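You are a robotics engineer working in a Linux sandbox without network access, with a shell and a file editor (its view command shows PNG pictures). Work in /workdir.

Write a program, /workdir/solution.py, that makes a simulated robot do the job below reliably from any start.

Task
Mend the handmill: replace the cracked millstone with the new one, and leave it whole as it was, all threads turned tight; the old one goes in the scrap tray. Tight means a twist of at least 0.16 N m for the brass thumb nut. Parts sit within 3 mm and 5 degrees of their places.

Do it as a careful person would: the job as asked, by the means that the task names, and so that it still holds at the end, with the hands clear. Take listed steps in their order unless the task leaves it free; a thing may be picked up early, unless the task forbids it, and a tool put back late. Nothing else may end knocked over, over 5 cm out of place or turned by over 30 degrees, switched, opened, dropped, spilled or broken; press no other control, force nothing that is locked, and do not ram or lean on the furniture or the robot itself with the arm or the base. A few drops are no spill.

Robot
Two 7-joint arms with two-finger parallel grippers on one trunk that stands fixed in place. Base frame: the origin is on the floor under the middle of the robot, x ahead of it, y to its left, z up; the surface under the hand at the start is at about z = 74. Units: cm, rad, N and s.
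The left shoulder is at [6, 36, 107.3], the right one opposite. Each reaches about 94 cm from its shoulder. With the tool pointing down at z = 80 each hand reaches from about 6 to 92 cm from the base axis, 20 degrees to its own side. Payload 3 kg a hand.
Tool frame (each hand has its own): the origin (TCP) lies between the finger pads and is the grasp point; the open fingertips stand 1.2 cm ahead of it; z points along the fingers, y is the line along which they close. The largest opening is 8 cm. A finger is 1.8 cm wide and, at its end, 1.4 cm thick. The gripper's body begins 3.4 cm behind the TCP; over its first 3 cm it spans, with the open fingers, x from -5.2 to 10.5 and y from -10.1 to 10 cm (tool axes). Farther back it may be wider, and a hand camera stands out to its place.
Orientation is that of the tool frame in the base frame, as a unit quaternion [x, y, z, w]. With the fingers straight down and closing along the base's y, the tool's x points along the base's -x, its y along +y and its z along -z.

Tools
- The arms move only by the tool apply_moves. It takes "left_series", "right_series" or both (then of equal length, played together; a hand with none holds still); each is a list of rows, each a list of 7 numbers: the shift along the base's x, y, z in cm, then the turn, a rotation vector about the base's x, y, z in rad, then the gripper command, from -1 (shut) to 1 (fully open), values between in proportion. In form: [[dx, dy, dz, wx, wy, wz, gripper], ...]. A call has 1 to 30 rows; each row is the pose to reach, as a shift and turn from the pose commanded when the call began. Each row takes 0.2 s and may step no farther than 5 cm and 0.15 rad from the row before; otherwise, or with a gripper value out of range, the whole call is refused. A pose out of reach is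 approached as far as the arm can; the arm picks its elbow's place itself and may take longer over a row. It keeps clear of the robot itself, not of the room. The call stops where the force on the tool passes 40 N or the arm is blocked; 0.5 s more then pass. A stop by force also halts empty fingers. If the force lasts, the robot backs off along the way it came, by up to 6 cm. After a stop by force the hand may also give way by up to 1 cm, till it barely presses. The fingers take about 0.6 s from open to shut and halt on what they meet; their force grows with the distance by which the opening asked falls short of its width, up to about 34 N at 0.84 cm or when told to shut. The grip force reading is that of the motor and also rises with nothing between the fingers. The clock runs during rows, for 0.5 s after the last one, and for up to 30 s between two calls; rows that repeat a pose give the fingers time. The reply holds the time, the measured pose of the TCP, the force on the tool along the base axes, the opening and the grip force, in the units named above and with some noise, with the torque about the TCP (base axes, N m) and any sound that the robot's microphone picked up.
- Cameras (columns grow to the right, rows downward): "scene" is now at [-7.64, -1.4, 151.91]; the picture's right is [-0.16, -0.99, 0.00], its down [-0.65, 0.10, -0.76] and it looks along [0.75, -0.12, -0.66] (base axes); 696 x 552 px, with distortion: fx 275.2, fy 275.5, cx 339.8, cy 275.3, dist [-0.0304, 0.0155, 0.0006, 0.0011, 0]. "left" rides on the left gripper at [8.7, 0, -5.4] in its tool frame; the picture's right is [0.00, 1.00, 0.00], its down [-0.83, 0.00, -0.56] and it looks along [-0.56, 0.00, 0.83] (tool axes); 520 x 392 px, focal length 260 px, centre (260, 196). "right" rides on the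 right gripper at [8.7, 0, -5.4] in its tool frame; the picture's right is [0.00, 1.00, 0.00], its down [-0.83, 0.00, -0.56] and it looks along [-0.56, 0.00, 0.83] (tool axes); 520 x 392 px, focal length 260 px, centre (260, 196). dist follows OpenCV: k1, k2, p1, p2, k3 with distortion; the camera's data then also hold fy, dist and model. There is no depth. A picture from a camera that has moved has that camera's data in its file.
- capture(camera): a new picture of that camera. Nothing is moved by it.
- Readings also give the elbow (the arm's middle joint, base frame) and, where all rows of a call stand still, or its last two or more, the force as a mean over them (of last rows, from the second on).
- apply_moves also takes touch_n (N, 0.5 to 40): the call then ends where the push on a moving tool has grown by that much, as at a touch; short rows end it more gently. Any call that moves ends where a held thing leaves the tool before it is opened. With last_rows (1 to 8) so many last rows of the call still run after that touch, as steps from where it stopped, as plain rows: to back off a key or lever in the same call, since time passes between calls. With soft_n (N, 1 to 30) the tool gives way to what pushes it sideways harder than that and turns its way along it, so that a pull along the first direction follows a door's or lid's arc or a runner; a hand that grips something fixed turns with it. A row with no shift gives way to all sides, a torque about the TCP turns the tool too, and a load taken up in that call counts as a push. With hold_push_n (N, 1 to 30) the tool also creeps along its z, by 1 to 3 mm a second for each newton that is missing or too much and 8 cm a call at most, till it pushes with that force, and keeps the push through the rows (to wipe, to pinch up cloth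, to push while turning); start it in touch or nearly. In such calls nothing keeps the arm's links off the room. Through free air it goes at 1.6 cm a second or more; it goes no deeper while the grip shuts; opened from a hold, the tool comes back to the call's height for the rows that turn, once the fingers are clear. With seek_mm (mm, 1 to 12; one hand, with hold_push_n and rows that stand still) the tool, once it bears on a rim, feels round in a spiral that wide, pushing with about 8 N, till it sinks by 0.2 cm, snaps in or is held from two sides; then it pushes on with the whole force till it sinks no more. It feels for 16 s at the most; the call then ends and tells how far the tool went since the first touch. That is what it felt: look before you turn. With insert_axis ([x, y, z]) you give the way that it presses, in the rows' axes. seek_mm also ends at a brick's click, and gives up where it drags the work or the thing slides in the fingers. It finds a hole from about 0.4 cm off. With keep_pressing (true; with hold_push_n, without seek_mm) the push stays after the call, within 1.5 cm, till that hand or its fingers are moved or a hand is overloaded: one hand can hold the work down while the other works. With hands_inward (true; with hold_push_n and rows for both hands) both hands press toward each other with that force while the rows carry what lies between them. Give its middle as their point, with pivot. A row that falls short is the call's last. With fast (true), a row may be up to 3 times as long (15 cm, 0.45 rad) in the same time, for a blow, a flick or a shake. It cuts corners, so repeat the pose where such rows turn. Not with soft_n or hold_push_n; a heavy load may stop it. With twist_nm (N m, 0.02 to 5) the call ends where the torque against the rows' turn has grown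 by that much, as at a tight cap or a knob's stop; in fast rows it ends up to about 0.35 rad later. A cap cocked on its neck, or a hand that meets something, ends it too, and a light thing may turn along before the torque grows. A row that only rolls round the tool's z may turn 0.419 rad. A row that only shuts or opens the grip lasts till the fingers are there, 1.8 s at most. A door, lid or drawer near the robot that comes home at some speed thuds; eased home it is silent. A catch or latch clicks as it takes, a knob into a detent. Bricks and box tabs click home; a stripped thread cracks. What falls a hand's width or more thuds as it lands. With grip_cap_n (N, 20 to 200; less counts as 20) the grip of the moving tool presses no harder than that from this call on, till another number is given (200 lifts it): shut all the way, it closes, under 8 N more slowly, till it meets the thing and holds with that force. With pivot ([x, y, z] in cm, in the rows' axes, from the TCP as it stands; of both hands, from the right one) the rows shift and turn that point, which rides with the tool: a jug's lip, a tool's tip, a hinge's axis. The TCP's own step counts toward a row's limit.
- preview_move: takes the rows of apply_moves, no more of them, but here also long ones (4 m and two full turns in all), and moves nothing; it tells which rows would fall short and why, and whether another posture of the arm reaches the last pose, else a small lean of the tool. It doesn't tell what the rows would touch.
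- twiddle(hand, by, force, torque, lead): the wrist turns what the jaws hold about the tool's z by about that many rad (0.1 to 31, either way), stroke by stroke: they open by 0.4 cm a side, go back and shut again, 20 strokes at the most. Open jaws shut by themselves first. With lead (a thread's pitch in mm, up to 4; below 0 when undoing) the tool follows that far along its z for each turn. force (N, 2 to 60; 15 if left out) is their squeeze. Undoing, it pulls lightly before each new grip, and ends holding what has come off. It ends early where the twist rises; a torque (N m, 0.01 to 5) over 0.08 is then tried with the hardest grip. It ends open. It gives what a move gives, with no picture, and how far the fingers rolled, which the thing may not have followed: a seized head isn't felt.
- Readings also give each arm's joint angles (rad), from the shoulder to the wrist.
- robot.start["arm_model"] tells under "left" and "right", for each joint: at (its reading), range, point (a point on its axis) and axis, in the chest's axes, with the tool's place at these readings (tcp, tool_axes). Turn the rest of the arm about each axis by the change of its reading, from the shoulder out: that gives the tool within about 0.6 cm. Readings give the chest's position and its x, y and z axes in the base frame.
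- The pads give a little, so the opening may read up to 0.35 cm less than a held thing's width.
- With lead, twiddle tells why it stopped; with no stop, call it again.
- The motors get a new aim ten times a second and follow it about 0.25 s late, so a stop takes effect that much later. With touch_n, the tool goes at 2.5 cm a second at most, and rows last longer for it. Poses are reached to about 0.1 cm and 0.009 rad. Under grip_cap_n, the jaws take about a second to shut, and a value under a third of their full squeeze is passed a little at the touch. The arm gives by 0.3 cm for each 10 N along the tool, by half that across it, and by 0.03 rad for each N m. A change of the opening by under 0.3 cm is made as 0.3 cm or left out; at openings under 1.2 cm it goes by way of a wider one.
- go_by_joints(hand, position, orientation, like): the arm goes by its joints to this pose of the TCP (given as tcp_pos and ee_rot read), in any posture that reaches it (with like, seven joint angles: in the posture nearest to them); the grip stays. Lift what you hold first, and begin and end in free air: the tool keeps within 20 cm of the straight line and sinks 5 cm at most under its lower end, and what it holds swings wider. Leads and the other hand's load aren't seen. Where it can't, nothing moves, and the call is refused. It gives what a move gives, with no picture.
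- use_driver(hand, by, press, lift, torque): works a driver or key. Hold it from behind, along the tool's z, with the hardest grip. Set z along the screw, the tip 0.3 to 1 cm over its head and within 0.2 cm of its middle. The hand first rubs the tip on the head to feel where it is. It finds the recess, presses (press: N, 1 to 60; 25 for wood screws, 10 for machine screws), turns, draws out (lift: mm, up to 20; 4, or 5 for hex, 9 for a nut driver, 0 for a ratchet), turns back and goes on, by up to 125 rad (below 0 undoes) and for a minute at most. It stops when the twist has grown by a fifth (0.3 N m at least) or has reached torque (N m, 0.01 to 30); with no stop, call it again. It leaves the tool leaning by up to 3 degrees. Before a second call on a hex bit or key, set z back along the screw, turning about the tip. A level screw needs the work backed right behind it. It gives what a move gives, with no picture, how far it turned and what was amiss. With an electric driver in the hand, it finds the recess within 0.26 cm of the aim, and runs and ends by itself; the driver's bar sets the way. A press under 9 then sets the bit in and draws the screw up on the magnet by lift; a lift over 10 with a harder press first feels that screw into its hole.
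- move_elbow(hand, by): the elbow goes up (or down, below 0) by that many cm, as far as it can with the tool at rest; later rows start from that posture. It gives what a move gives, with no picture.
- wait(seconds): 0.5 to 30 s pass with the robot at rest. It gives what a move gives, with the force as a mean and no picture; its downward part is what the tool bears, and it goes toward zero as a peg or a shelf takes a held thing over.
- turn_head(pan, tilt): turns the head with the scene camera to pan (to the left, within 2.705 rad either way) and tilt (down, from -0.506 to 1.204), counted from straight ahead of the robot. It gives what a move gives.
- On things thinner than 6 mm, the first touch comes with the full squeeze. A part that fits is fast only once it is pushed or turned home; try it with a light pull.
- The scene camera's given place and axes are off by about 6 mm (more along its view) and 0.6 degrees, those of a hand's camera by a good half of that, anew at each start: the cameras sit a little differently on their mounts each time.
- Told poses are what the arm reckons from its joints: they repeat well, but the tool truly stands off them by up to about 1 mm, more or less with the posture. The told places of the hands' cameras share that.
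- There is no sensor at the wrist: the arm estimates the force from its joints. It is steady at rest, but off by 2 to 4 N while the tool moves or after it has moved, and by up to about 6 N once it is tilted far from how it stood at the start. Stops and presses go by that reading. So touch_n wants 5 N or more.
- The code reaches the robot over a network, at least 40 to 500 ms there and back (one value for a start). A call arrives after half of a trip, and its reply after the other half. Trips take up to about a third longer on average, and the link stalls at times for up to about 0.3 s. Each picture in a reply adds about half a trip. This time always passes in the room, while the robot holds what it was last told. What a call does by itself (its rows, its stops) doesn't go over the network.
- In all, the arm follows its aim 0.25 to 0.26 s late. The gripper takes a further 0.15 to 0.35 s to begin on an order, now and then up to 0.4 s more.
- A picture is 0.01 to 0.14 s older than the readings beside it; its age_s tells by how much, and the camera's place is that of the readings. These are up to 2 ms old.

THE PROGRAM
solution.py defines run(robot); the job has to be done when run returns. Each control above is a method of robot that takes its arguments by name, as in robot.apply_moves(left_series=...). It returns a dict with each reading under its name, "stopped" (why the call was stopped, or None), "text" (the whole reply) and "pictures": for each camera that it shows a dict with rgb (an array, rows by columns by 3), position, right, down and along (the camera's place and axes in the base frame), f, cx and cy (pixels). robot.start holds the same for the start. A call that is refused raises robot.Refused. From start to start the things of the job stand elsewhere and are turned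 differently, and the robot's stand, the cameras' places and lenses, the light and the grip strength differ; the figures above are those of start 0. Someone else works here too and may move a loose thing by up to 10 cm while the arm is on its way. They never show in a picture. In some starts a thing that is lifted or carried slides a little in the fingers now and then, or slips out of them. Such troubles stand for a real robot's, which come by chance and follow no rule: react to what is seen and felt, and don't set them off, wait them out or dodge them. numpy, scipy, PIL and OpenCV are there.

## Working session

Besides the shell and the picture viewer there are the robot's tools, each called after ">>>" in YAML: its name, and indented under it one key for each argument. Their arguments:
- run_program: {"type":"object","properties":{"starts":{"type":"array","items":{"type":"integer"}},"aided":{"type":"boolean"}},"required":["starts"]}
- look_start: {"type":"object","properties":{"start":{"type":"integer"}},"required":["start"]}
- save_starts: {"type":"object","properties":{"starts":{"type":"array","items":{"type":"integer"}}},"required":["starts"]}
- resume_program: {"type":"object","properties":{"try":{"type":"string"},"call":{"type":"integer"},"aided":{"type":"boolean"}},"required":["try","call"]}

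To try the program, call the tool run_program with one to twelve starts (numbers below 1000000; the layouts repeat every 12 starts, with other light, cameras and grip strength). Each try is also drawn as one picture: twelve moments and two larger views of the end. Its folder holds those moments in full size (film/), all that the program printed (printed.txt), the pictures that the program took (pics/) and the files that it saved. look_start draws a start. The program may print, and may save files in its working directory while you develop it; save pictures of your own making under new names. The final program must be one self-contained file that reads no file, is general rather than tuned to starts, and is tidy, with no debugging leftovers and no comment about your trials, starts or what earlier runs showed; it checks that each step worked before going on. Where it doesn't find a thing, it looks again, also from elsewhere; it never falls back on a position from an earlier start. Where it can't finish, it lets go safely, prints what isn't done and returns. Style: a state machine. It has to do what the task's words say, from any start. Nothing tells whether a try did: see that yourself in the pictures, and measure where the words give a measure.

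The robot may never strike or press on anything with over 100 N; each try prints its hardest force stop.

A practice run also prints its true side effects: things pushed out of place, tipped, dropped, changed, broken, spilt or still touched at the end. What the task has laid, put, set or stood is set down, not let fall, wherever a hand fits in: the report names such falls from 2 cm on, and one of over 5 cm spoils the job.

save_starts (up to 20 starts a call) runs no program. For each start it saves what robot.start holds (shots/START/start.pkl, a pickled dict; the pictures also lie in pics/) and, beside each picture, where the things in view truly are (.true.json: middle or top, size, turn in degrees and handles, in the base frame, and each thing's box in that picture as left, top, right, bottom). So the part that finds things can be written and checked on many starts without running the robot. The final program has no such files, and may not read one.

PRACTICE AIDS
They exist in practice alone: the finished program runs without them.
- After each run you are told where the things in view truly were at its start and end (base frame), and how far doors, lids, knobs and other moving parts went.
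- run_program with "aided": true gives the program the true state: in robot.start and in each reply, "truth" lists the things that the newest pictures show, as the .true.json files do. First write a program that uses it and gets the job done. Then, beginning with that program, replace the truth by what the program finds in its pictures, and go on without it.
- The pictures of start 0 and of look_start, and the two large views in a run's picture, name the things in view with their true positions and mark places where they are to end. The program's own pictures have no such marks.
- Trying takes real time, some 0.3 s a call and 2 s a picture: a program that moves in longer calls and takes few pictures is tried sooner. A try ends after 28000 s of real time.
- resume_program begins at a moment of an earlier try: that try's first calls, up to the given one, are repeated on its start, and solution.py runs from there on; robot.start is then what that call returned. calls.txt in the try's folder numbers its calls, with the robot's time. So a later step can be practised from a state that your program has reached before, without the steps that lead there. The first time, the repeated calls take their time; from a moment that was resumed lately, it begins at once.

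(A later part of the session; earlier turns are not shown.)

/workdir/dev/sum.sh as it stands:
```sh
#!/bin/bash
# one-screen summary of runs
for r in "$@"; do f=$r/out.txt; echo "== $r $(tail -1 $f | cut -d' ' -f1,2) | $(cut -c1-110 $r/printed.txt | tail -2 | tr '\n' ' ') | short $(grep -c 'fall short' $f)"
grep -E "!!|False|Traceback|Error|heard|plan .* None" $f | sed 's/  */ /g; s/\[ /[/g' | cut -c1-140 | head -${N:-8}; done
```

>>> run_program:
  starts: [0,1,2,3,4,5,6,7,8,9,10,11]
  aided: true

```text
start 0: the program did not end by itself; ended at 450 s after 191 calls; force stops 0; side effects: pw runner old was dropped, not set down; picture: runs/013_start0/film.png
truly, at the start (base frame, cm): new millstone middle [83.9, 13.8, 76.2], turned 167.0 degrees; wooden handmill crank middle [73.0, -8.0, 84.9], turned -90.0 degrees; tin handmill hopper middle [73.0, -5.0, 85.8], turned -90.0 degrees; brass thumb nut middle [73.0, -5.0, 89.7], turned -90.0 degrees; cracked millstone middle [73.0, -5.0, 81.2], turned -90.0 degrees; scrap top [73.4, -29.3, 74.4], turned -84.0 degrees; scrap tray middle [73.4, -29.3, 75.3], turned -84.0 degrees
truly, at the end (base frame, cm): new millstone middle [83.9, 13.8, 76.2], turned 167.0 degrees; wooden handmill crank middle [86.8, -43.9, 77.7], turned 179.0 degrees; tin handmill hopper middle [74.1, -50.1, 77.0], turned -91.0 degrees; brass thumb nut middle [70.1, 14.1, 74.8], turned -87.0 degrees; cracked millstone middle [73.4, -29.9, 76.6], turned -129.0 degrees; scrap top [73.4, -29.3, 74.4], turned -84.0 degrees; handmill leaflet middle [105.7, -12.9, 87.3], turned -81.0 degrees; scrap tray middle [73.4, -29.3, 75.3], turned -84.0 degrees

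start 1: the program ran to its end; ended at 1123 s after 492 calls; force stops 0; side effects: none; picture: runs/013_start1/film.png
truly, at the start (base frame, cm): new millstone middle [75.7, 37.1, 76.2], turned 8.0 degrees; wooden handmill crank middle [73.0, 7.0, 84.9], turned -90.0 degrees; tin handmill hopper middle [73.0, 10.0, 85.8], turned -90.0 degrees; brass thumb nut middle [73.0, 10.0, 89.7], turned -90.0 degrees; cracked millstone middle [73.0, 10.0, 81.2], turned -90.0 degrees; scrap top [81.2, -20.4, 74.4], turned -95.0 degrees
truly, at the end (base frame, cm): new millstone middle [73.0, 10.0, 81.2], turned -89.0 degrees; wooden handmill crank middle [73.1, 7.0, 84.9], turned -89.0 degrees; tin handmill hopper middle [73.0, 9.9, 85.8], turned -89.0 degrees; brass thumb nut middle [73.0, 10.0, 89.7], turned -12.0 degrees; cracked millstone middle [81.4, -20.2, 76.6], turned -117.0 degrees; scrap top [81.2, -20.4, 74.4], turned -95.0 degrees
The mill is whole and tight with the new stone in it; the cracked one is in the scrap tray.

start 2: the program ran to its end; ended at 1064 s after 446 calls; force stops 0; side effects: none; picture: runs/013_start2/film.png
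truly, at the start (base frame, cm): new millstone middle [65.1, 21.5, 76.2], turned 154.0 degrees; wooden handmill crank middle [73.0, -3.0, 84.9], turned -90.0 degrees; tin handmill hopper middle [73.0, 0.0, 85.8], turned -90.0 degrees; brass thumb nut middle [73.0, 0.0, 89.7], turned -90.0 degrees; cracked millstone middle [73.0, 0.0, 81.2], turned -90.0 degrees; scrap top [76.7, -25.0, 74.4], turned -117.0 degrees; scrap tray middle [76.7, -25.0, 75.3], turned -117.0 degrees
truly, at the end (base frame, cm): new millstone middle [73.0, -0.1, 81.2], turned 90.0 degrees; wooden handmill crank middle [73.0, -3.0, 84.9], turned -90.0 degrees; tin handmill hopper middle [73.0, -0.1, 85.8], turned -89.0 degrees; brass thumb nut middle [73.0, 0.0, 89.7], turned -64.0 degrees; cracked millstone middle [76.6, -25.0, 76.6], turned -117.0 degrees
The mill is whole and tight with the new stone in it; the cracked one is in the scrap tray.

start 3: the program did not end by itself; ended at 445 s after 200 calls; force stops 0; side effects: pw runner is still touched; pw runner old was dropped, not set down; picture: runs/013_start3/film.png
truly, at the start (base frame, cm): new millstone middle [73.1, 25.9, 76.2], turned -154.0 degrees; wooden handmill crank middle [73.0, -3.0, 84.9], turned -90.0 degrees; tin handmill hopper middle [73.0, 0.0, 85.8], turned -90.0 degrees; brass thumb nut middle [73.0, 0.0, 89.7], turned -90.0 degrees; cracked millstone middle [73.0, 0.0, 81.2], turned -90.0 degrees; scrap top [78.0, -21.7, 74.4], turned -87.0 degrees; scrap tray middle [78.0, -21.7, 75.3], turned -87.0 degrees
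truly, at the end (base frame, cm): new millstone middle [73.0, 0.0, 93.0], turned 180.0 degrees; wooden handmill crank middle [73.4, -46.0, 77.7], turned 0.0 degrees; tin handmill hopper middle [76.1, 44.0, 77.0], turned 180.0 degrees; brass thumb nut middle [76.3, -32.7, 74.8], turned -101.0 degrees; cracked millstone middle [76.3, -23.3, 76.6], turned -76.0 degrees; scrap top [77.4, -21.8, 74.4], turned -84.0 degrees; scrap tray middle [77.4, -21.8, 75.3], turned -84.0 degrees; handmill leaflet middle [107.1, 9.8, 87.3], turned -102.0 degrees

start 4: the program ran to its end; ended at 816 s after 370 calls; force stops 0; side effects: pw runner old was dropped, not set down; picture: runs/013_start4/film.png
truly, at the start (base frame, cm): new millstone middle [67.0, 22.8, 76.2], turned -60.0 degrees; wooden handmill crank middle [73.0, -3.0, 84.9], turned -90.0 degrees; tin handmill hopper middle [73.0, 0.0, 85.8], turned -90.0 degrees; brass thumb nut middle [73.0, 0.0, 89.7], turned -90.0 degrees; cracked millstone middle [73.0, 0.0, 81.2], turned -90.0 degrees; scrap top [70.7, -30.0, 74.4], turned -89.0 degrees; scrap tray middle [70.7, -30.0, 75.3], turned -89.0 degrees
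truly, at the end (base frame, cm): new millstone middle [73.0, -0.1, 81.2], turned -180.0 degrees; wooden handmill crank middle [73.1, -3.1, 84.9], turned -90.0 degrees; tin handmill hopper middle [73.0, -0.1, 85.8], turned -90.0 degrees; brass thumb nut middle [73.0, 0.0, 89.7], turned -53.0 degrees; cracked millstone middle [70.9, -29.9, 76.6], turned -134.0 degrees; scrap top [70.7, -30.1, 74.4], turned -89.0 degrees; scrap tray middle [70.7, -30.1, 75.3], turned -89.0 degrees
The mill is whole and tight with the new stone in it; the cracked one is in the scrap tray.

start 5: the program ran to its end; ended at 974 s after 401 calls; force stops 0; side effects: none; picture: runs/013_start5/film.png
truly, at the start (base frame, cm): new millstone middle [78.3, 10.0, 76.2], turned 59.0 degrees; wooden handmill crank middle [73.0, -13.0, 84.9], turned -90.0 degrees; tin handmill hopper middle [73.0, -10.0, 85.8], turned -90.0 degrees; brass thumb nut middle [73.0, -10.0, 89.7], turned -90.0 degrees; cracked millstone middle [73.0, -10.0, 81.2], turned -90.0 degrees; scrap top [73.8, -40.4, 74.4], turned -94.0 degrees; scrap tray middle [73.8, -40.4, 75.3], turned -94.0 degrees
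truly, at the end (base frame, cm): new millstone middle [72.9, -10.0, 81.2], turned 1.0 degrees; wooden handmill crank middle [73.0, -12.9, 84.9], turned -90.0 degrees; tin handmill hopper middle [72.9, -10.0, 85.8], turned -90.0 degrees; brass thumb nut middle [73.0, -10.0, 89.7], turned 24.0 degrees; cracked millstone middle [73.6, -40.0, 76.6], turned -116.0 degrees; scrap top [73.8, -40.4, 74.4], turned -94.0 degrees
The mill is whole and tight with the new stone in it; the cracked one is in the scrap tray.

start 6: the program ran to its end; ended at 881 s after 383 calls; force stops 0; side effects: none; picture: runs/013_start6/film.png
truly, at the start (base frame, cm): new millstone middle [67.4, 32.2, 76.2], turned 50.0 degrees; wooden handmill crank middle [73.0, 7.0, 84.9], turned -90.0 degrees; tin handmill hopper middle [73.0, 10.0, 85.8], turned -90.0 degrees; brass thumb nut middle [73.0, 10.0, 89.7], turned -90.0 degrees; cracked millstone middle [73.0, 10.0, 81.2], turned -90.0 degrees; scrap top [75.0, -16.7, 74.4], turned -71.0 degrees
truly, at the end (base frame, cm): new millstone middle [72.9, 10.0, 81.2], turned 0.0 degrees; wooden handmill crank middle [72.9, 7.0, 84.9], turned -90.0 degrees; tin handmill hopper middle [72.9, 10.0, 85.8], turned -90.0 degrees; brass thumb nut middle [73.0, 10.0, 89.7], turned -36.0 degrees; cracked millstone middle [74.8, -16.9, 76.6], turned -116.0 degrees; scrap top [75.0, -16.7, 74.4], turned -71.0 degrees
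The mill is whole and tight with the new stone in it; the cracked one is in the scrap tray.

start 7: the program ran to its end; ended at 825 s after 378 calls; force stops 0; side effects: pw runner old was dropped, not set down; picture: runs/013_start7/film.png
truly, at the start (base frame, cm): new millstone middle [71.6, 25.9, 76.2], turned -49.0 degrees; wooden handmill crank middle [78.0, 2.0, 84.9], turned -90.0 degrees; tin handmill hopper middle [78.0, 5.0, 85.8], turned -90.0 degrees; brass thumb nut middle [78.0, 5.0, 89.7], turned -90.0 degrees; cracked millstone middle [78.0, 5.0, 81.2], turned -90.0 degrees; scrap top [73.5, -24.5, 74.4], turned -64.0 degrees; scrap tray middle [73.5, -24.5, 75.3], turned -64.0 degrees
truly, at the end (base frame, cm): new millstone middle [77.9, 4.9, 81.2], turned -90.0 degrees; wooden handmill crank middle [78.0, 2.0, 84.9], turned -90.0 degrees; tin handmill hopper middle [78.0, 5.0, 85.8], turned -89.0 degrees; brass thumb nut middle [78.0, 5.0, 89.7], turned -83.0 degrees; cracked millstone middle [74.0, -24.5, 76.6], turned -110.0 degrees; scrap top [73.5, -24.5, 74.4], turned -64.0 degrees; scrap tray middle [73.5, -24.5, 75.3], turned -64.0 degrees
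The mill is whole and tight with the new stone in it; the cracked one is in the scrap tray.

start 8: the program ran to its end; ended at 1812 s after 709 calls; force stops 0; side effects: none; picture: runs/013_start8/film.png
truly, at the start (base frame, cm): new millstone middle [67.9, 21.0, 76.2], turned 11.0 degrees; wooden handmill crank middle [73.0, -3.0, 84.9], turned -90.0 degrees; tin handmill hopper middle [73.0, 0.0, 85.8], turned -90.0 degrees; brass thumb nut middle [73.0, 0.0, 89.7], turned -90.0 degrees; cracked millstone middle [73.0, 0.0, 81.2], turned -90.0 degrees; scrap top [67.1, -24.6, 74.4], turned -82.0 degrees; scrap tray middle [67.1, -24.6, 75.3], turned -82.0 degrees
truly, at the end (base frame, cm): new millstone middle [73.0, 0.0, 81.2], turned -90.0 degrees; wooden handmill crank middle [73.1, -2.9, 84.9], turned -90.0 degrees; tin handmill hopper middle [78.0, 21.9, 77.0], turned -3.0 degrees; brass thumb nut middle [77.4, 23.5, 77.5], turned -157.0 degrees; cracked millstone middle [66.9, -24.6, 76.6], turned -104.0 degrees; scrap top [67.1, -24.6, 74.4], turned -82.0 degrees; scrap tray middle [67.1, -24.6, 75.3], turned -82.0 degrees
   ~~~~~~~~^^^^^^^^^^^^^^^^^^^
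  File "solution.py", line 833, in open
    self.send([((0, 0, 0), (0, 0, 0))])
    ~~~~~~~~~^^^^^^^^^^^^^^^^^^^^^^^^^^
  File "solution.py", line 791, in send
    return self.call("apply_moves", **self.series(steps), **options)["stopped"]
           ~~~~~~~~~^^^^^^^^^^^^^^^^^^^^^^^^^^^^^^^^^^^^^^^^^^^^^^^^
  File "solution.py", line 780, in call
    reply = getattr(self.robot, control)(**arguments)
  File "solution.py", line 1452, in f
    if s.t > LIMIT: raise SystemError('time limit')
                    ^^^^^^^^^^^^^^^^^^^^^^^^^^^^^^^
SystemError: time limit

start 9: the program ran to its end; ended at 911 s after 392 calls; force stops 0; side effects: none; picture: runs/013_start9/film.png
truly, at the start (base frame, cm): new millstone middle [67.0, 29.8, 76.2], turned -54.0 degrees; wooden handmill crank middle [73.0, -3.0, 84.9], turned -90.0 degrees; tin handmill hopper middle [73.0, 0.0, 85.8], turned -90.0 degrees; brass thumb nut middle [73.0, 0.0, 89.7], turned -90.0 degrees; cracked millstone middle [73.0, 0.0, 81.2], turned -90.0 degrees; scrap top [82.2, -28.6, 74.4], turned -59.0 degrees; scrap tray middle [82.2, -28.6, 75.3], turned -59.0 degrees
truly, at the end (base frame, cm): new millstone middle [73.0, 0.0, 81.2], turned 180.0 degrees; wooden handmill crank middle [81.9, -49.9, 77.7], turned -170.0 degrees; tin handmill hopper middle [71.9, -15.4, 77.0], turned -124.0 degrees; brass thumb nut middle [76.0, 18.0, 74.8], turned 157.0 degrees; cracked millstone middle [82.4, -29.3, 76.6], turned -127.0 degrees; scrap top [82.2, -28.6, 74.4], turned -59.0 degrees
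Not finished, because there is nowhere to put the hopper: the crank isn't in the mill; the hopper isn't in the mill; the thumb nut isn't in the mill; the nut hasn't been tightened.

start 10: the program ran to its end; ended at 947 s after 390 calls; force stops 0; side effects: none; picture: runs/013_start10/film.png
truly, at the start (base frame, cm): new millstone middle [66.0, 25.4, 76.2], turned 84.0 degrees; wooden handmill crank middle [73.0, -3.0, 84.9], turned -90.0 degrees; tin handmill hopper middle [73.0, 0.0, 85.8], turned -90.0 degrees; brass thumb nut middle [73.0, 0.0, 89.7], turned -90.0 degrees; cracked millstone middle [73.0, 0.0, 81.2], turned -90.0 degrees; scrap top [72.1, -27.0, 74.4], turned -61.0 degrees; scrap tray middle [72.1, -27.0, 75.3], turned -61.0 degrees
truly, at the end (base frame, cm): new millstone middle [73.0, 0.0, 81.2], turned 90.0 degrees; wooden handmill crank middle [73.0, -3.0, 84.9], turned -89.0 degrees; tin handmill hopper middle [73.0, 0.0, 85.8], turned -90.0 degrees; brass thumb nut middle [73.0, 0.0, 89.7], turned -92.0 degrees; cracked millstone middle [72.0, -27.2, 76.6], turned -128.0 degrees; scrap top [72.1, -27.0, 74.4], turned -61.0 degrees; scrap tray middle [72.1, -27.0, 75.3], turned -61.0 degrees
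The mill is whole and tight with the new stone in it; the cracked one is in the scrap tray.

start 11: the program ran to its end; ended at 1104 s after 524 calls; force stops 0; side effects: pw quern nut was dropped, not set down; pw hopper was dropped, not set down; picture: runs/013_start11/film.png
truly, at the start (base frame, cm): new millstone middle [74.2, 33.2, 76.2], turned 133.0 degrees; wooden handmill crank middle [73.0, 2.0, 84.9], turned -90.0 degrees; tin handmill hopper middle [73.0, 5.0, 85.8], turned -90.0 degrees; brass thumb nut middle [73.0, 5.0, 89.7], turned -90.0 degrees; cracked millstone middle [73.0, 5.0, 81.2], turned -90.0 degrees; scrap top [67.0, -25.4, 74.4], turned -76.0 degrees; scrap tray middle [67.0, -25.4, 75.3], turned -76.0 degrees
truly, at the end (base frame, cm): new millstone middle [73.0, 4.9, 81.2], turned 90.0 degrees; wooden handmill crank middle [73.1, 2.0, 84.9], turned -90.0 degrees; tin handmill hopper middle [73.0, 4.9, 85.8], turned -90.0 degrees; brass thumb nut middle [71.3, 30.2, 74.8], turned 104.0 degrees; cracked millstone middle [66.2, -25.2, 76.6], turned -122.0 degrees; scrap top [67.0, -25.4, 74.4], turned -76.0 degrees; scrap tray middle [67.0, -25.4, 75.3], turned -76.0 degrees
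Not finished, because the thumb nut didn't come to stand: the thumb nut isn't in the mill; the nut hasn't been tightened.
```

```bash
cd /workdir; ls runs | tail -15; N=8 dev/sum.sh runs/013_start* 2>&1 | cut -c1-200 | head -150
```

```text
011_start7
011_start8
011_start9
013_start0
013_start1
013_start10
013_start11
013_start2
013_start3
013_start4
013_start5
013_start6
013_start7
013_start8
013_start9
== runs/013_start0 189 444 |  | short 0
69 152 !! Trouble('a part slipped from the fingers')
94 219 heard: thud
94 219 !! Trouble('a part slipped from the fingers')
142 331 !! Trouble('a part slipped from the fingers')
170 398 heard: thud
170 398 !! Trouble('a part slipped from the fingers')
189 444 !! Trouble('the hand met something on its way to the new stone')
== runs/013_start1 488 1113 | The mill is whole and tight with the new stone in it; the cracked one is in the scrap tray.  | short 0
68 144 !! Trouble('a part slipped from the fingers')
208 437 confirm crank False UNKNOWN sup 0.05 ag 0.12 [72.01 -5.97 77.7 ] yaw 179.8 tilt 0.0 | err(0) [8.11 -0.77 0. ] yaw 0.8 tt 0
231 506 !! Trouble('a part slipped from the fingers')
267 591 !! Trouble('a part slipped from the fingers')
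302 678 confirm crank False UNKNOWN sup 0.38 ag 0.94 [73.28 -40.97 78.66] yaw 137.7 tilt 0.0 | err(0) [0.38 -0.17 0.96] yaw 0.7 tt 0
381 851 !! Trouble('a part slipped from the fingers')
== runs/013_start10 386 938 | The mill is whole and tight with the new stone in it; the cracked one is in the scrap tray.  | short 0
74 164 heard: thud
74 164 !! Trouble('a part slipped from the fingers')
142 320 heard: thud
142 320 !! Trouble('a part slipped from the fingers')
191 430 heard: thud
191 430 !! Trouble('a part slipped from the fingers')
268 635 !! Trouble('a part slipped from the fingers')
== runs/013_start11 517 1084 | Not finished, because the thumb nut didn't come to stand: the thumb nut isn't in the mill; the nut hasn't been  | short 0
73 152 heard: thud
73 152 !! Trouble('a part slipped from the fingers')
98 203 heard: thud
98 203 !! Trouble('a part slipped from the fingers')
120 254 !! Trouble('a part slipped from the fingers')
298 663 heard: thud
298 663 !! Trouble('a part slipped from the fingers')
338 769 confirm thumb nut False UNKNOWN sup 0.07 ag 0.29 [74.09 24.8 76.84] yaw -25.0 tilt 0.0 | err(0) [-0.81 -1.9 2.04] yaw 0.0 tt 0
== runs/013_start2 442 1054 | The mill is whole and tight with the new stone in it; the cracked one is in the scrap tray.  | short 0
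128 277 heard: thud
128 277 !! Trouble('a part slipped from the fingers')
161 356 heard: thud
161 356 !! Trouble('a part slipped from the fingers')
186 413 !! Trouble('a part slipped from the fingers')
212 475 heard: thud
212 475 !! Trouble('a part slipped from the fingers')
== runs/013_start3 199 443 |  | short 0
71 154 heard: thud
71 154 !! Trouble('a part slipped from the fingers')
94 206 heard: thud
94 206 !! Trouble('a part slipped from the fingers')
145 322 heard: thud
145 322 !! Trouble('a part slipped from the fingers')
170 379 heard: thud
170 379 !! Trouble('a part slipped from the fingers')
== runs/013_start4 366 808 | The mill is whole and tight with the new stone in it; the cracked one is in the scrap tray.  | short 0
122 249 !! Trouble('a part slipped from the fingers')
150 314 heard: thud
150 314 !! Trouble('a part slipped from the fingers')
205 425 heard: thud
205 425 !! Trouble('a part slipped from the fingers')
291 618 heard: thud
291 618 !! Trouble('a part slipped from the fingers')
== runs/013_start5 397 965 | The mill is whole and tight with the new stone in it; the cracked one is in the scrap tray.  | short 0
75 160 !! Trouble('a part slipped from the fingers')
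220 518 heard: thud
220 518 !! Trouble('a part slipped from the fingers')
297 709 confirm hopper False UNKNOWN sup 0.06 ag 0.12 [73.93 -60.05 77.11] yaw 89.7 tilt 0.0 | err(0) [7.13 -4.95 0.11] yaw 0.7 tt 0
== runs/013_start6 379 873 | The mill is whole and tight with the new stone in it; the cracked one is in the scrap tray.  | short 0
208 438 heard: thud
208 438 !! Trouble('a part slipped from the fingers')
303 666 heard: thud
303 666 !! Trouble('a part slipped from the fingers')
== runs/013_start7 374 816 | The mill is whole and tight with the new stone in it; the cracked one is in the scrap tray.  | short 0
117 234 heard: thud
117 234 !! Trouble('a part slipped from the fingers')
141 283 !! Trouble('a part slipped from the fingers')
172 348 confirm crank False UNKNOWN sup 0.40 ag 0.90 [78.92 -45.62 78.62] yaw -113.1 tilt 0.0 | err(0) [0.12 0.18 0.92] yaw -0.1 tt 0
196 402 heard: thud
196 402 !! Trouble('a part slipped from the fingers')
220 454 heard: thud
220 454 !! Trouble('a part slipped from the fingers')
== runs/013_start8 SystemError: time | SystemError: time limit   | short 0
70 152 !! Trouble('a part slipped from the fingers')
81 178 plan thumb nut TABLE None
119 278 confirm thumb nut False UNKNOWN sup 0.16 ag 0.33 [74.53 0.61 86.23] yaw 85.4 tilt 88.9 | err(0) [-4.97 -34.59 8.73] yaw 0.0 tt 90
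127 293 locate thumb nut False sup 0.00 ag 0.00 [73.67 -0.93 74.84] yaw 85.4 tilt 0.0 | err(0) [-5.83 -36.13 -2.66] yaw 0.0 tt 90
144 340 locate thumb nut False sup 0.00 ag 0.00 [73.53 -3.74 74.84] yaw 85.4 tilt 0.0 | err(0) [-5.97 -38.94 -2.66] yaw 0.0 tt 90
151 360 locate thumb nut False sup 0.37 ag 0.96 [77.74 34.56 78.88] yaw -38.8 tilt 106.0 | err(0) [-1.76 -0.64 1.38] yaw 0.0 tt 90
166 402 locate thumb nut False sup 0.45 ag 0.97 [82.03 -0.59 75.82] yaw 63.1 tilt 83.4 | err(0) [2.53 -35.79 -1.68] yaw 0.0 tt 90
181 442 locate thumb nut False sup 0.00 ag 0.00 [76.31 0.15 74.84] yaw 85.4 tilt 0.0 | err(0) [-3.19 -35.05 -2.66] yaw 0.0 tt 90
== runs/013_start9 383 886 | Not finished, because there is nowhere to put the hopper: the crank isn't in the mill; the hopper isn't in the  | short 0
92 196 !! Trouble('a part slipped from the fingers')
199 420 heard: thud
199 420 !! Trouble('a part slipped from the fingers')
208 434 locate crank False sup 0.35 ag 0.79 [72.89 -10.66 69.71] yaw -47.7 tilt 127.3 | err(0) [11.99 39.44 -6.39] yaw -163.7 tt 113
215 474 locate crank False sup 0.22 ag 0.55 [68.01 -10.68 69.02] yaw 68.3 tilt 112.9 | err(0) [7.11 39.42 -7.08] yaw -47.7 tt 113
224 498 locate crank False sup 0.36 ag 0.75 [73. 9.62 68.91] yaw 44.1 tilt 130.3 | err(0) [12.1 59.72 -7.19] yaw -71.9 tt 113
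232 523 locate crank False sup 0.00 ag 0.00 [66. -0.09 66.74] yaw -15.0 tilt 90.1 | err(0) [5.1 50.01 -9.36] yaw -131.0 tt 113
261 599 !! Trouble("the crank isn't between the fingers")
```

```bash
cd /workdir; wc -l src/*; cat dev/sum.sh dev/pr.sh dev/mk.sh; cat dev/footer.py
```

```text
  243 src/a_geometry.py
   37 src/b_models.py
  237 src/c_vision.py
  196 src/d_bench.py
  146 src/e_arm.py
  137 src/f_plan.py
  441 src/g_job.py
 1437 total
#!/bin/bash
# one-screen summary of runs
for r in "$@"; do f=$r/out.txt; echo "== $r $(tail -1 $f | cut -d' ' -f1,2) | $(cut -c1-110 $r/printed.txt | tail -2 | tr '\n' ' ') | short $(grep -c 'fall short' $f)"
grep -E "!!|False|Traceback|Error|heard|plan .* None" $f | sed 's/  */ /g; s/\[ /[/g' | cut -c1-140 | head -${N:-8}; done
#!/bin/bash
# pr.sh run from to width
sed 's/  */ /g; s/\[ /[/g; s/apply_moves the force on the tool changed by as much as was asked; the c/touch/; s/ \[\]$//; s/ cpu [0-9]*//' /workdir/runs/$1/out.txt | awk -v a=${2:-0} -v b=${3:-99999} '($1+0>=a && $1+0<=b) || $1+0==0' | cut -c1-${4:-170}
#!/bin/bash
# mk.sh final | dev [extra.py]
cd /workdir
if [ "$1" = final ]; then cat src/[a-z]_*.py > solution.py; else cat src/[a-z]_*.py dev/footer.py $2 > solution.py; fi
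python3 -m py_compile solution.py && wc -l solution.py; rm -rf __pycache__


# ======== development logging (not part of the final program)
import pickle, sys, time, traceback
np.set_printoptions(suppress=True, precision=2, linewidth=200)
TN = {'thumb nut': 'brass thumb nut', 'hopper': 'tin handmill hopper', 'crank': 'wooden handmill crank', 'cracked stone': 'cracked millstone', 'new stone': 'new millstone', 'scrap tray': 'scrap tray'}
LIMIT = 1800
class Spy:
    def __init__(s, r):
        s.r = r; s.start = r.start; s.Refused = r.Refused; s.n = 0; s.t = 0; s.log = []; s.truth = {}; s.note(r.start); s.last = dict(r.start); s.hook = None
    def note(s, o):
        for t in o.get('truth') or []: s.truth[t['name']] = (s.n, t)
    def __getattr__(s, name):
        def f(**k):
            if s.t > LIMIT: raise SystemError('time limit')
            fake = s.hook and s.hook(name, k)
            o = getattr(s.r, name)(**k)
            if fake: o['stopped'] = 'TEST: the held thing left the tool'
            s.n += 1; s.note(o); s.t = o.get('t', s.t); s.last.update(o)
            s.log.append((s.n, name, k, {a: b for a, b in o.items() if a != 'pictures'}))
            h = k.get('hand') or ('left' if 'left_series' in k else 'right')
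            if o.get('stopped'): say('    stop', name, o['stopped'][:60], np.array(o[h + '_tcp_pos']), 'F', o[h + '_contact_force'], [l for l in o['text'].split('\n') if 'rolled' in l])
            for l in o['text'].split('\n'):
                if l.startswith('heard') or 'fall short' in l: say('    ', l[:150])
            return o
        return f
def say(*a): print(SPY.n, '%.0f' % SPY.t, *a, file=OUT, flush=True)
def err(th, T=None):
    T = th.pose if T is None else T
    if T is None: return 'None'
    m = apply(T, th.shape.middle); s = '%s yaw %.1f tilt %.1f' % (m, np.degrees(yaw_of(T)), np.degrees(tilt_of(T)))
    n, t = SPY.truth.get(TN.get(th.name), (0, None))
    if t: s += ' | err(%d) %s yaw %.1f tt %s' % (SPY.n - n, m - t['centre'], np.degrees(wrap(yaw_of(T) - np.radians(t['yaw']), th.period or 1e-6)), t['tilt'])
    return s
def wrapm(cls, name, after=None, before=None):
    f = getattr(cls, name) if cls else globals()[name]
    def g(*a, **k):
        if before: before(*a, **k)
        try: r = f(*a, **k)
        except Exception as e:
            if before: say('  !!', repr(e))
            raise
        if after: after(r, *a, **k)
        return r
    setattr(cls, name, g) if cls else globals().__setitem__(name, g)
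LAST = {}
def snapshot(job):
    b = job.bench
    return dict(things={t.name: (t.pose, t.place.name, t.first_yaw) for t in b.things}, z=b.z, mounts={a.name: a.mount for a in job.arms}, tight=job.tight, openings={a.name: a.opening for a in job.arms},
                top=b.top, table=b.table.pieces[0].top[:, :2] if b.top is not None else None, clutter=[c.pieces[0].top[:, :2] for c, _ in b.clutter],
                plan=job.plan and (job.plan.arm.name, job.plan.part.name, job.plan.grasp, job.plan.width, job.plan.opening, job.plan.aim.name, job.plan.goal))
def restore(job, d):
    b = job.bench
    for t in b.things: t.pose, p, t.first_yaw = d['things'][t.name]; t.place = Place[p]
    b.z, b.top, job.tight = d['z'], d['top'], d['tight']
    if b.top is not None: b.table = Shape(WOOD, upright_prism(d['table'], -4, 0))
    b.clutter = [(Shape(UNKNOWN, upright_prism(c, 0, 28)), level(z=b.z)) for c in d['clutter']]
    for a in job.arms: a.mount = d['mounts'][a.name]; a.opening = d['openings'][a.name]
    p = d['plan']
    if p: job.plan = Plan([a for a in job.arms if a.name == p[0]][0], [t for t in b.things if t.name == p[1]][0], *p[2:5], Place[p[5]], p[6])
STATES = []
def instrument():
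    for st in State:
        if hasattr(Mending, st.name.lower()):
            wrapm(Mending, st.name.lower(), before=lambda j, st=st: (say(st.name, 'cpu %.0f' % time.process_time()), LAST.update(state=st.name, job=j), STATES.append((SPY.n, st.name, snapshot(j)))))
    wrapm(None, 'fit', lambda r, *a, **k: LAST.update(sup=r[1].mean()))
    wrapm(None, 'presence', lambda r, *a, **k: LAST.update(ag=[r]))
    wrapm(Bench, 'confirm', lambda r, b, t, *a: say('  confirm', t.name, r, t.place.name, 'sup %.2f ag %.2f' % (LAST['sup'], LAST['ag'][0]), err(t)))
    wrapm(Bench, 'locate', lambda r, b, t, *a, **k: say('  locate', t.name, r[1], 'sup %.2f ag %.2f' % (LAST.get('sup', 0), LAST.get('ag', [0])[0]), err(t, r[0])))
    wrapm(Bench, 'fit_mill', lambda r, b, *a, **k: say('  mill', b.mill.pose[:3, 3], 'sup %.2f' % r[1], *(difference(np.eye(4), r[0]) * np.array([[1], [57.3]]) if k else '')))
    wrapm(Mending, 'check_load', lambda r, j: say('  held', j.plan.grasp[:3, 3], 'w', j.plan.arm.width, 'sup %.2f' % LAST['sup'], err(j.plan.part)))
    wrapm(None, 'best_plan', lambda p, b, part, aim, *a: say('  plan', part.name, aim.name, p and '%s pick %s put %s g %s op %.1f tip %.0f cpu_ %.0f' % (p.arm.name, p.arm.coordinates(part.pose @ p.grasp)[[0,1,2,3,4,6]], p.arm.coordinates(p.goal @ p.grasp)[[0,1,2,3,4,6]], p.grasp[:3,3], p.opening, np.degrees(tilt_of(p.goal)), time.process_time())))
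    def saved(v, arm):
        pickle.dump(dict(pic=SPY.last['pictures'][arm.name], hand=arm.name, truth=SPY.last.get('truth'), read={k: x for k, x in SPY.last.items() if k != 'pictures'}, snap=snapshot(LAST['job'])), open('%03d_%s.pkl' % (SPY.n, LAST['state'].lower().replace('_', '')), 'wb'))
    wrapm(Arm, 'look', saved)
def experiment(job): pass
def run(robot):
    global SPY, OUT
    OUT = open('out.txt', 'w'); SPY = Spy(robot); instrument()
    try:
        job = Mending(SPY); experiment(job); job.run()
    except Exception: traceback.print_exc(file=OUT); print(traceback.format_exc()[-600:])
    finally:
        OUT.flush(); pickle.dump(SPY.log, open('log.pkl', 'wb')); pickle.dump(STATES, open('states.pkl', 'wb'))
```

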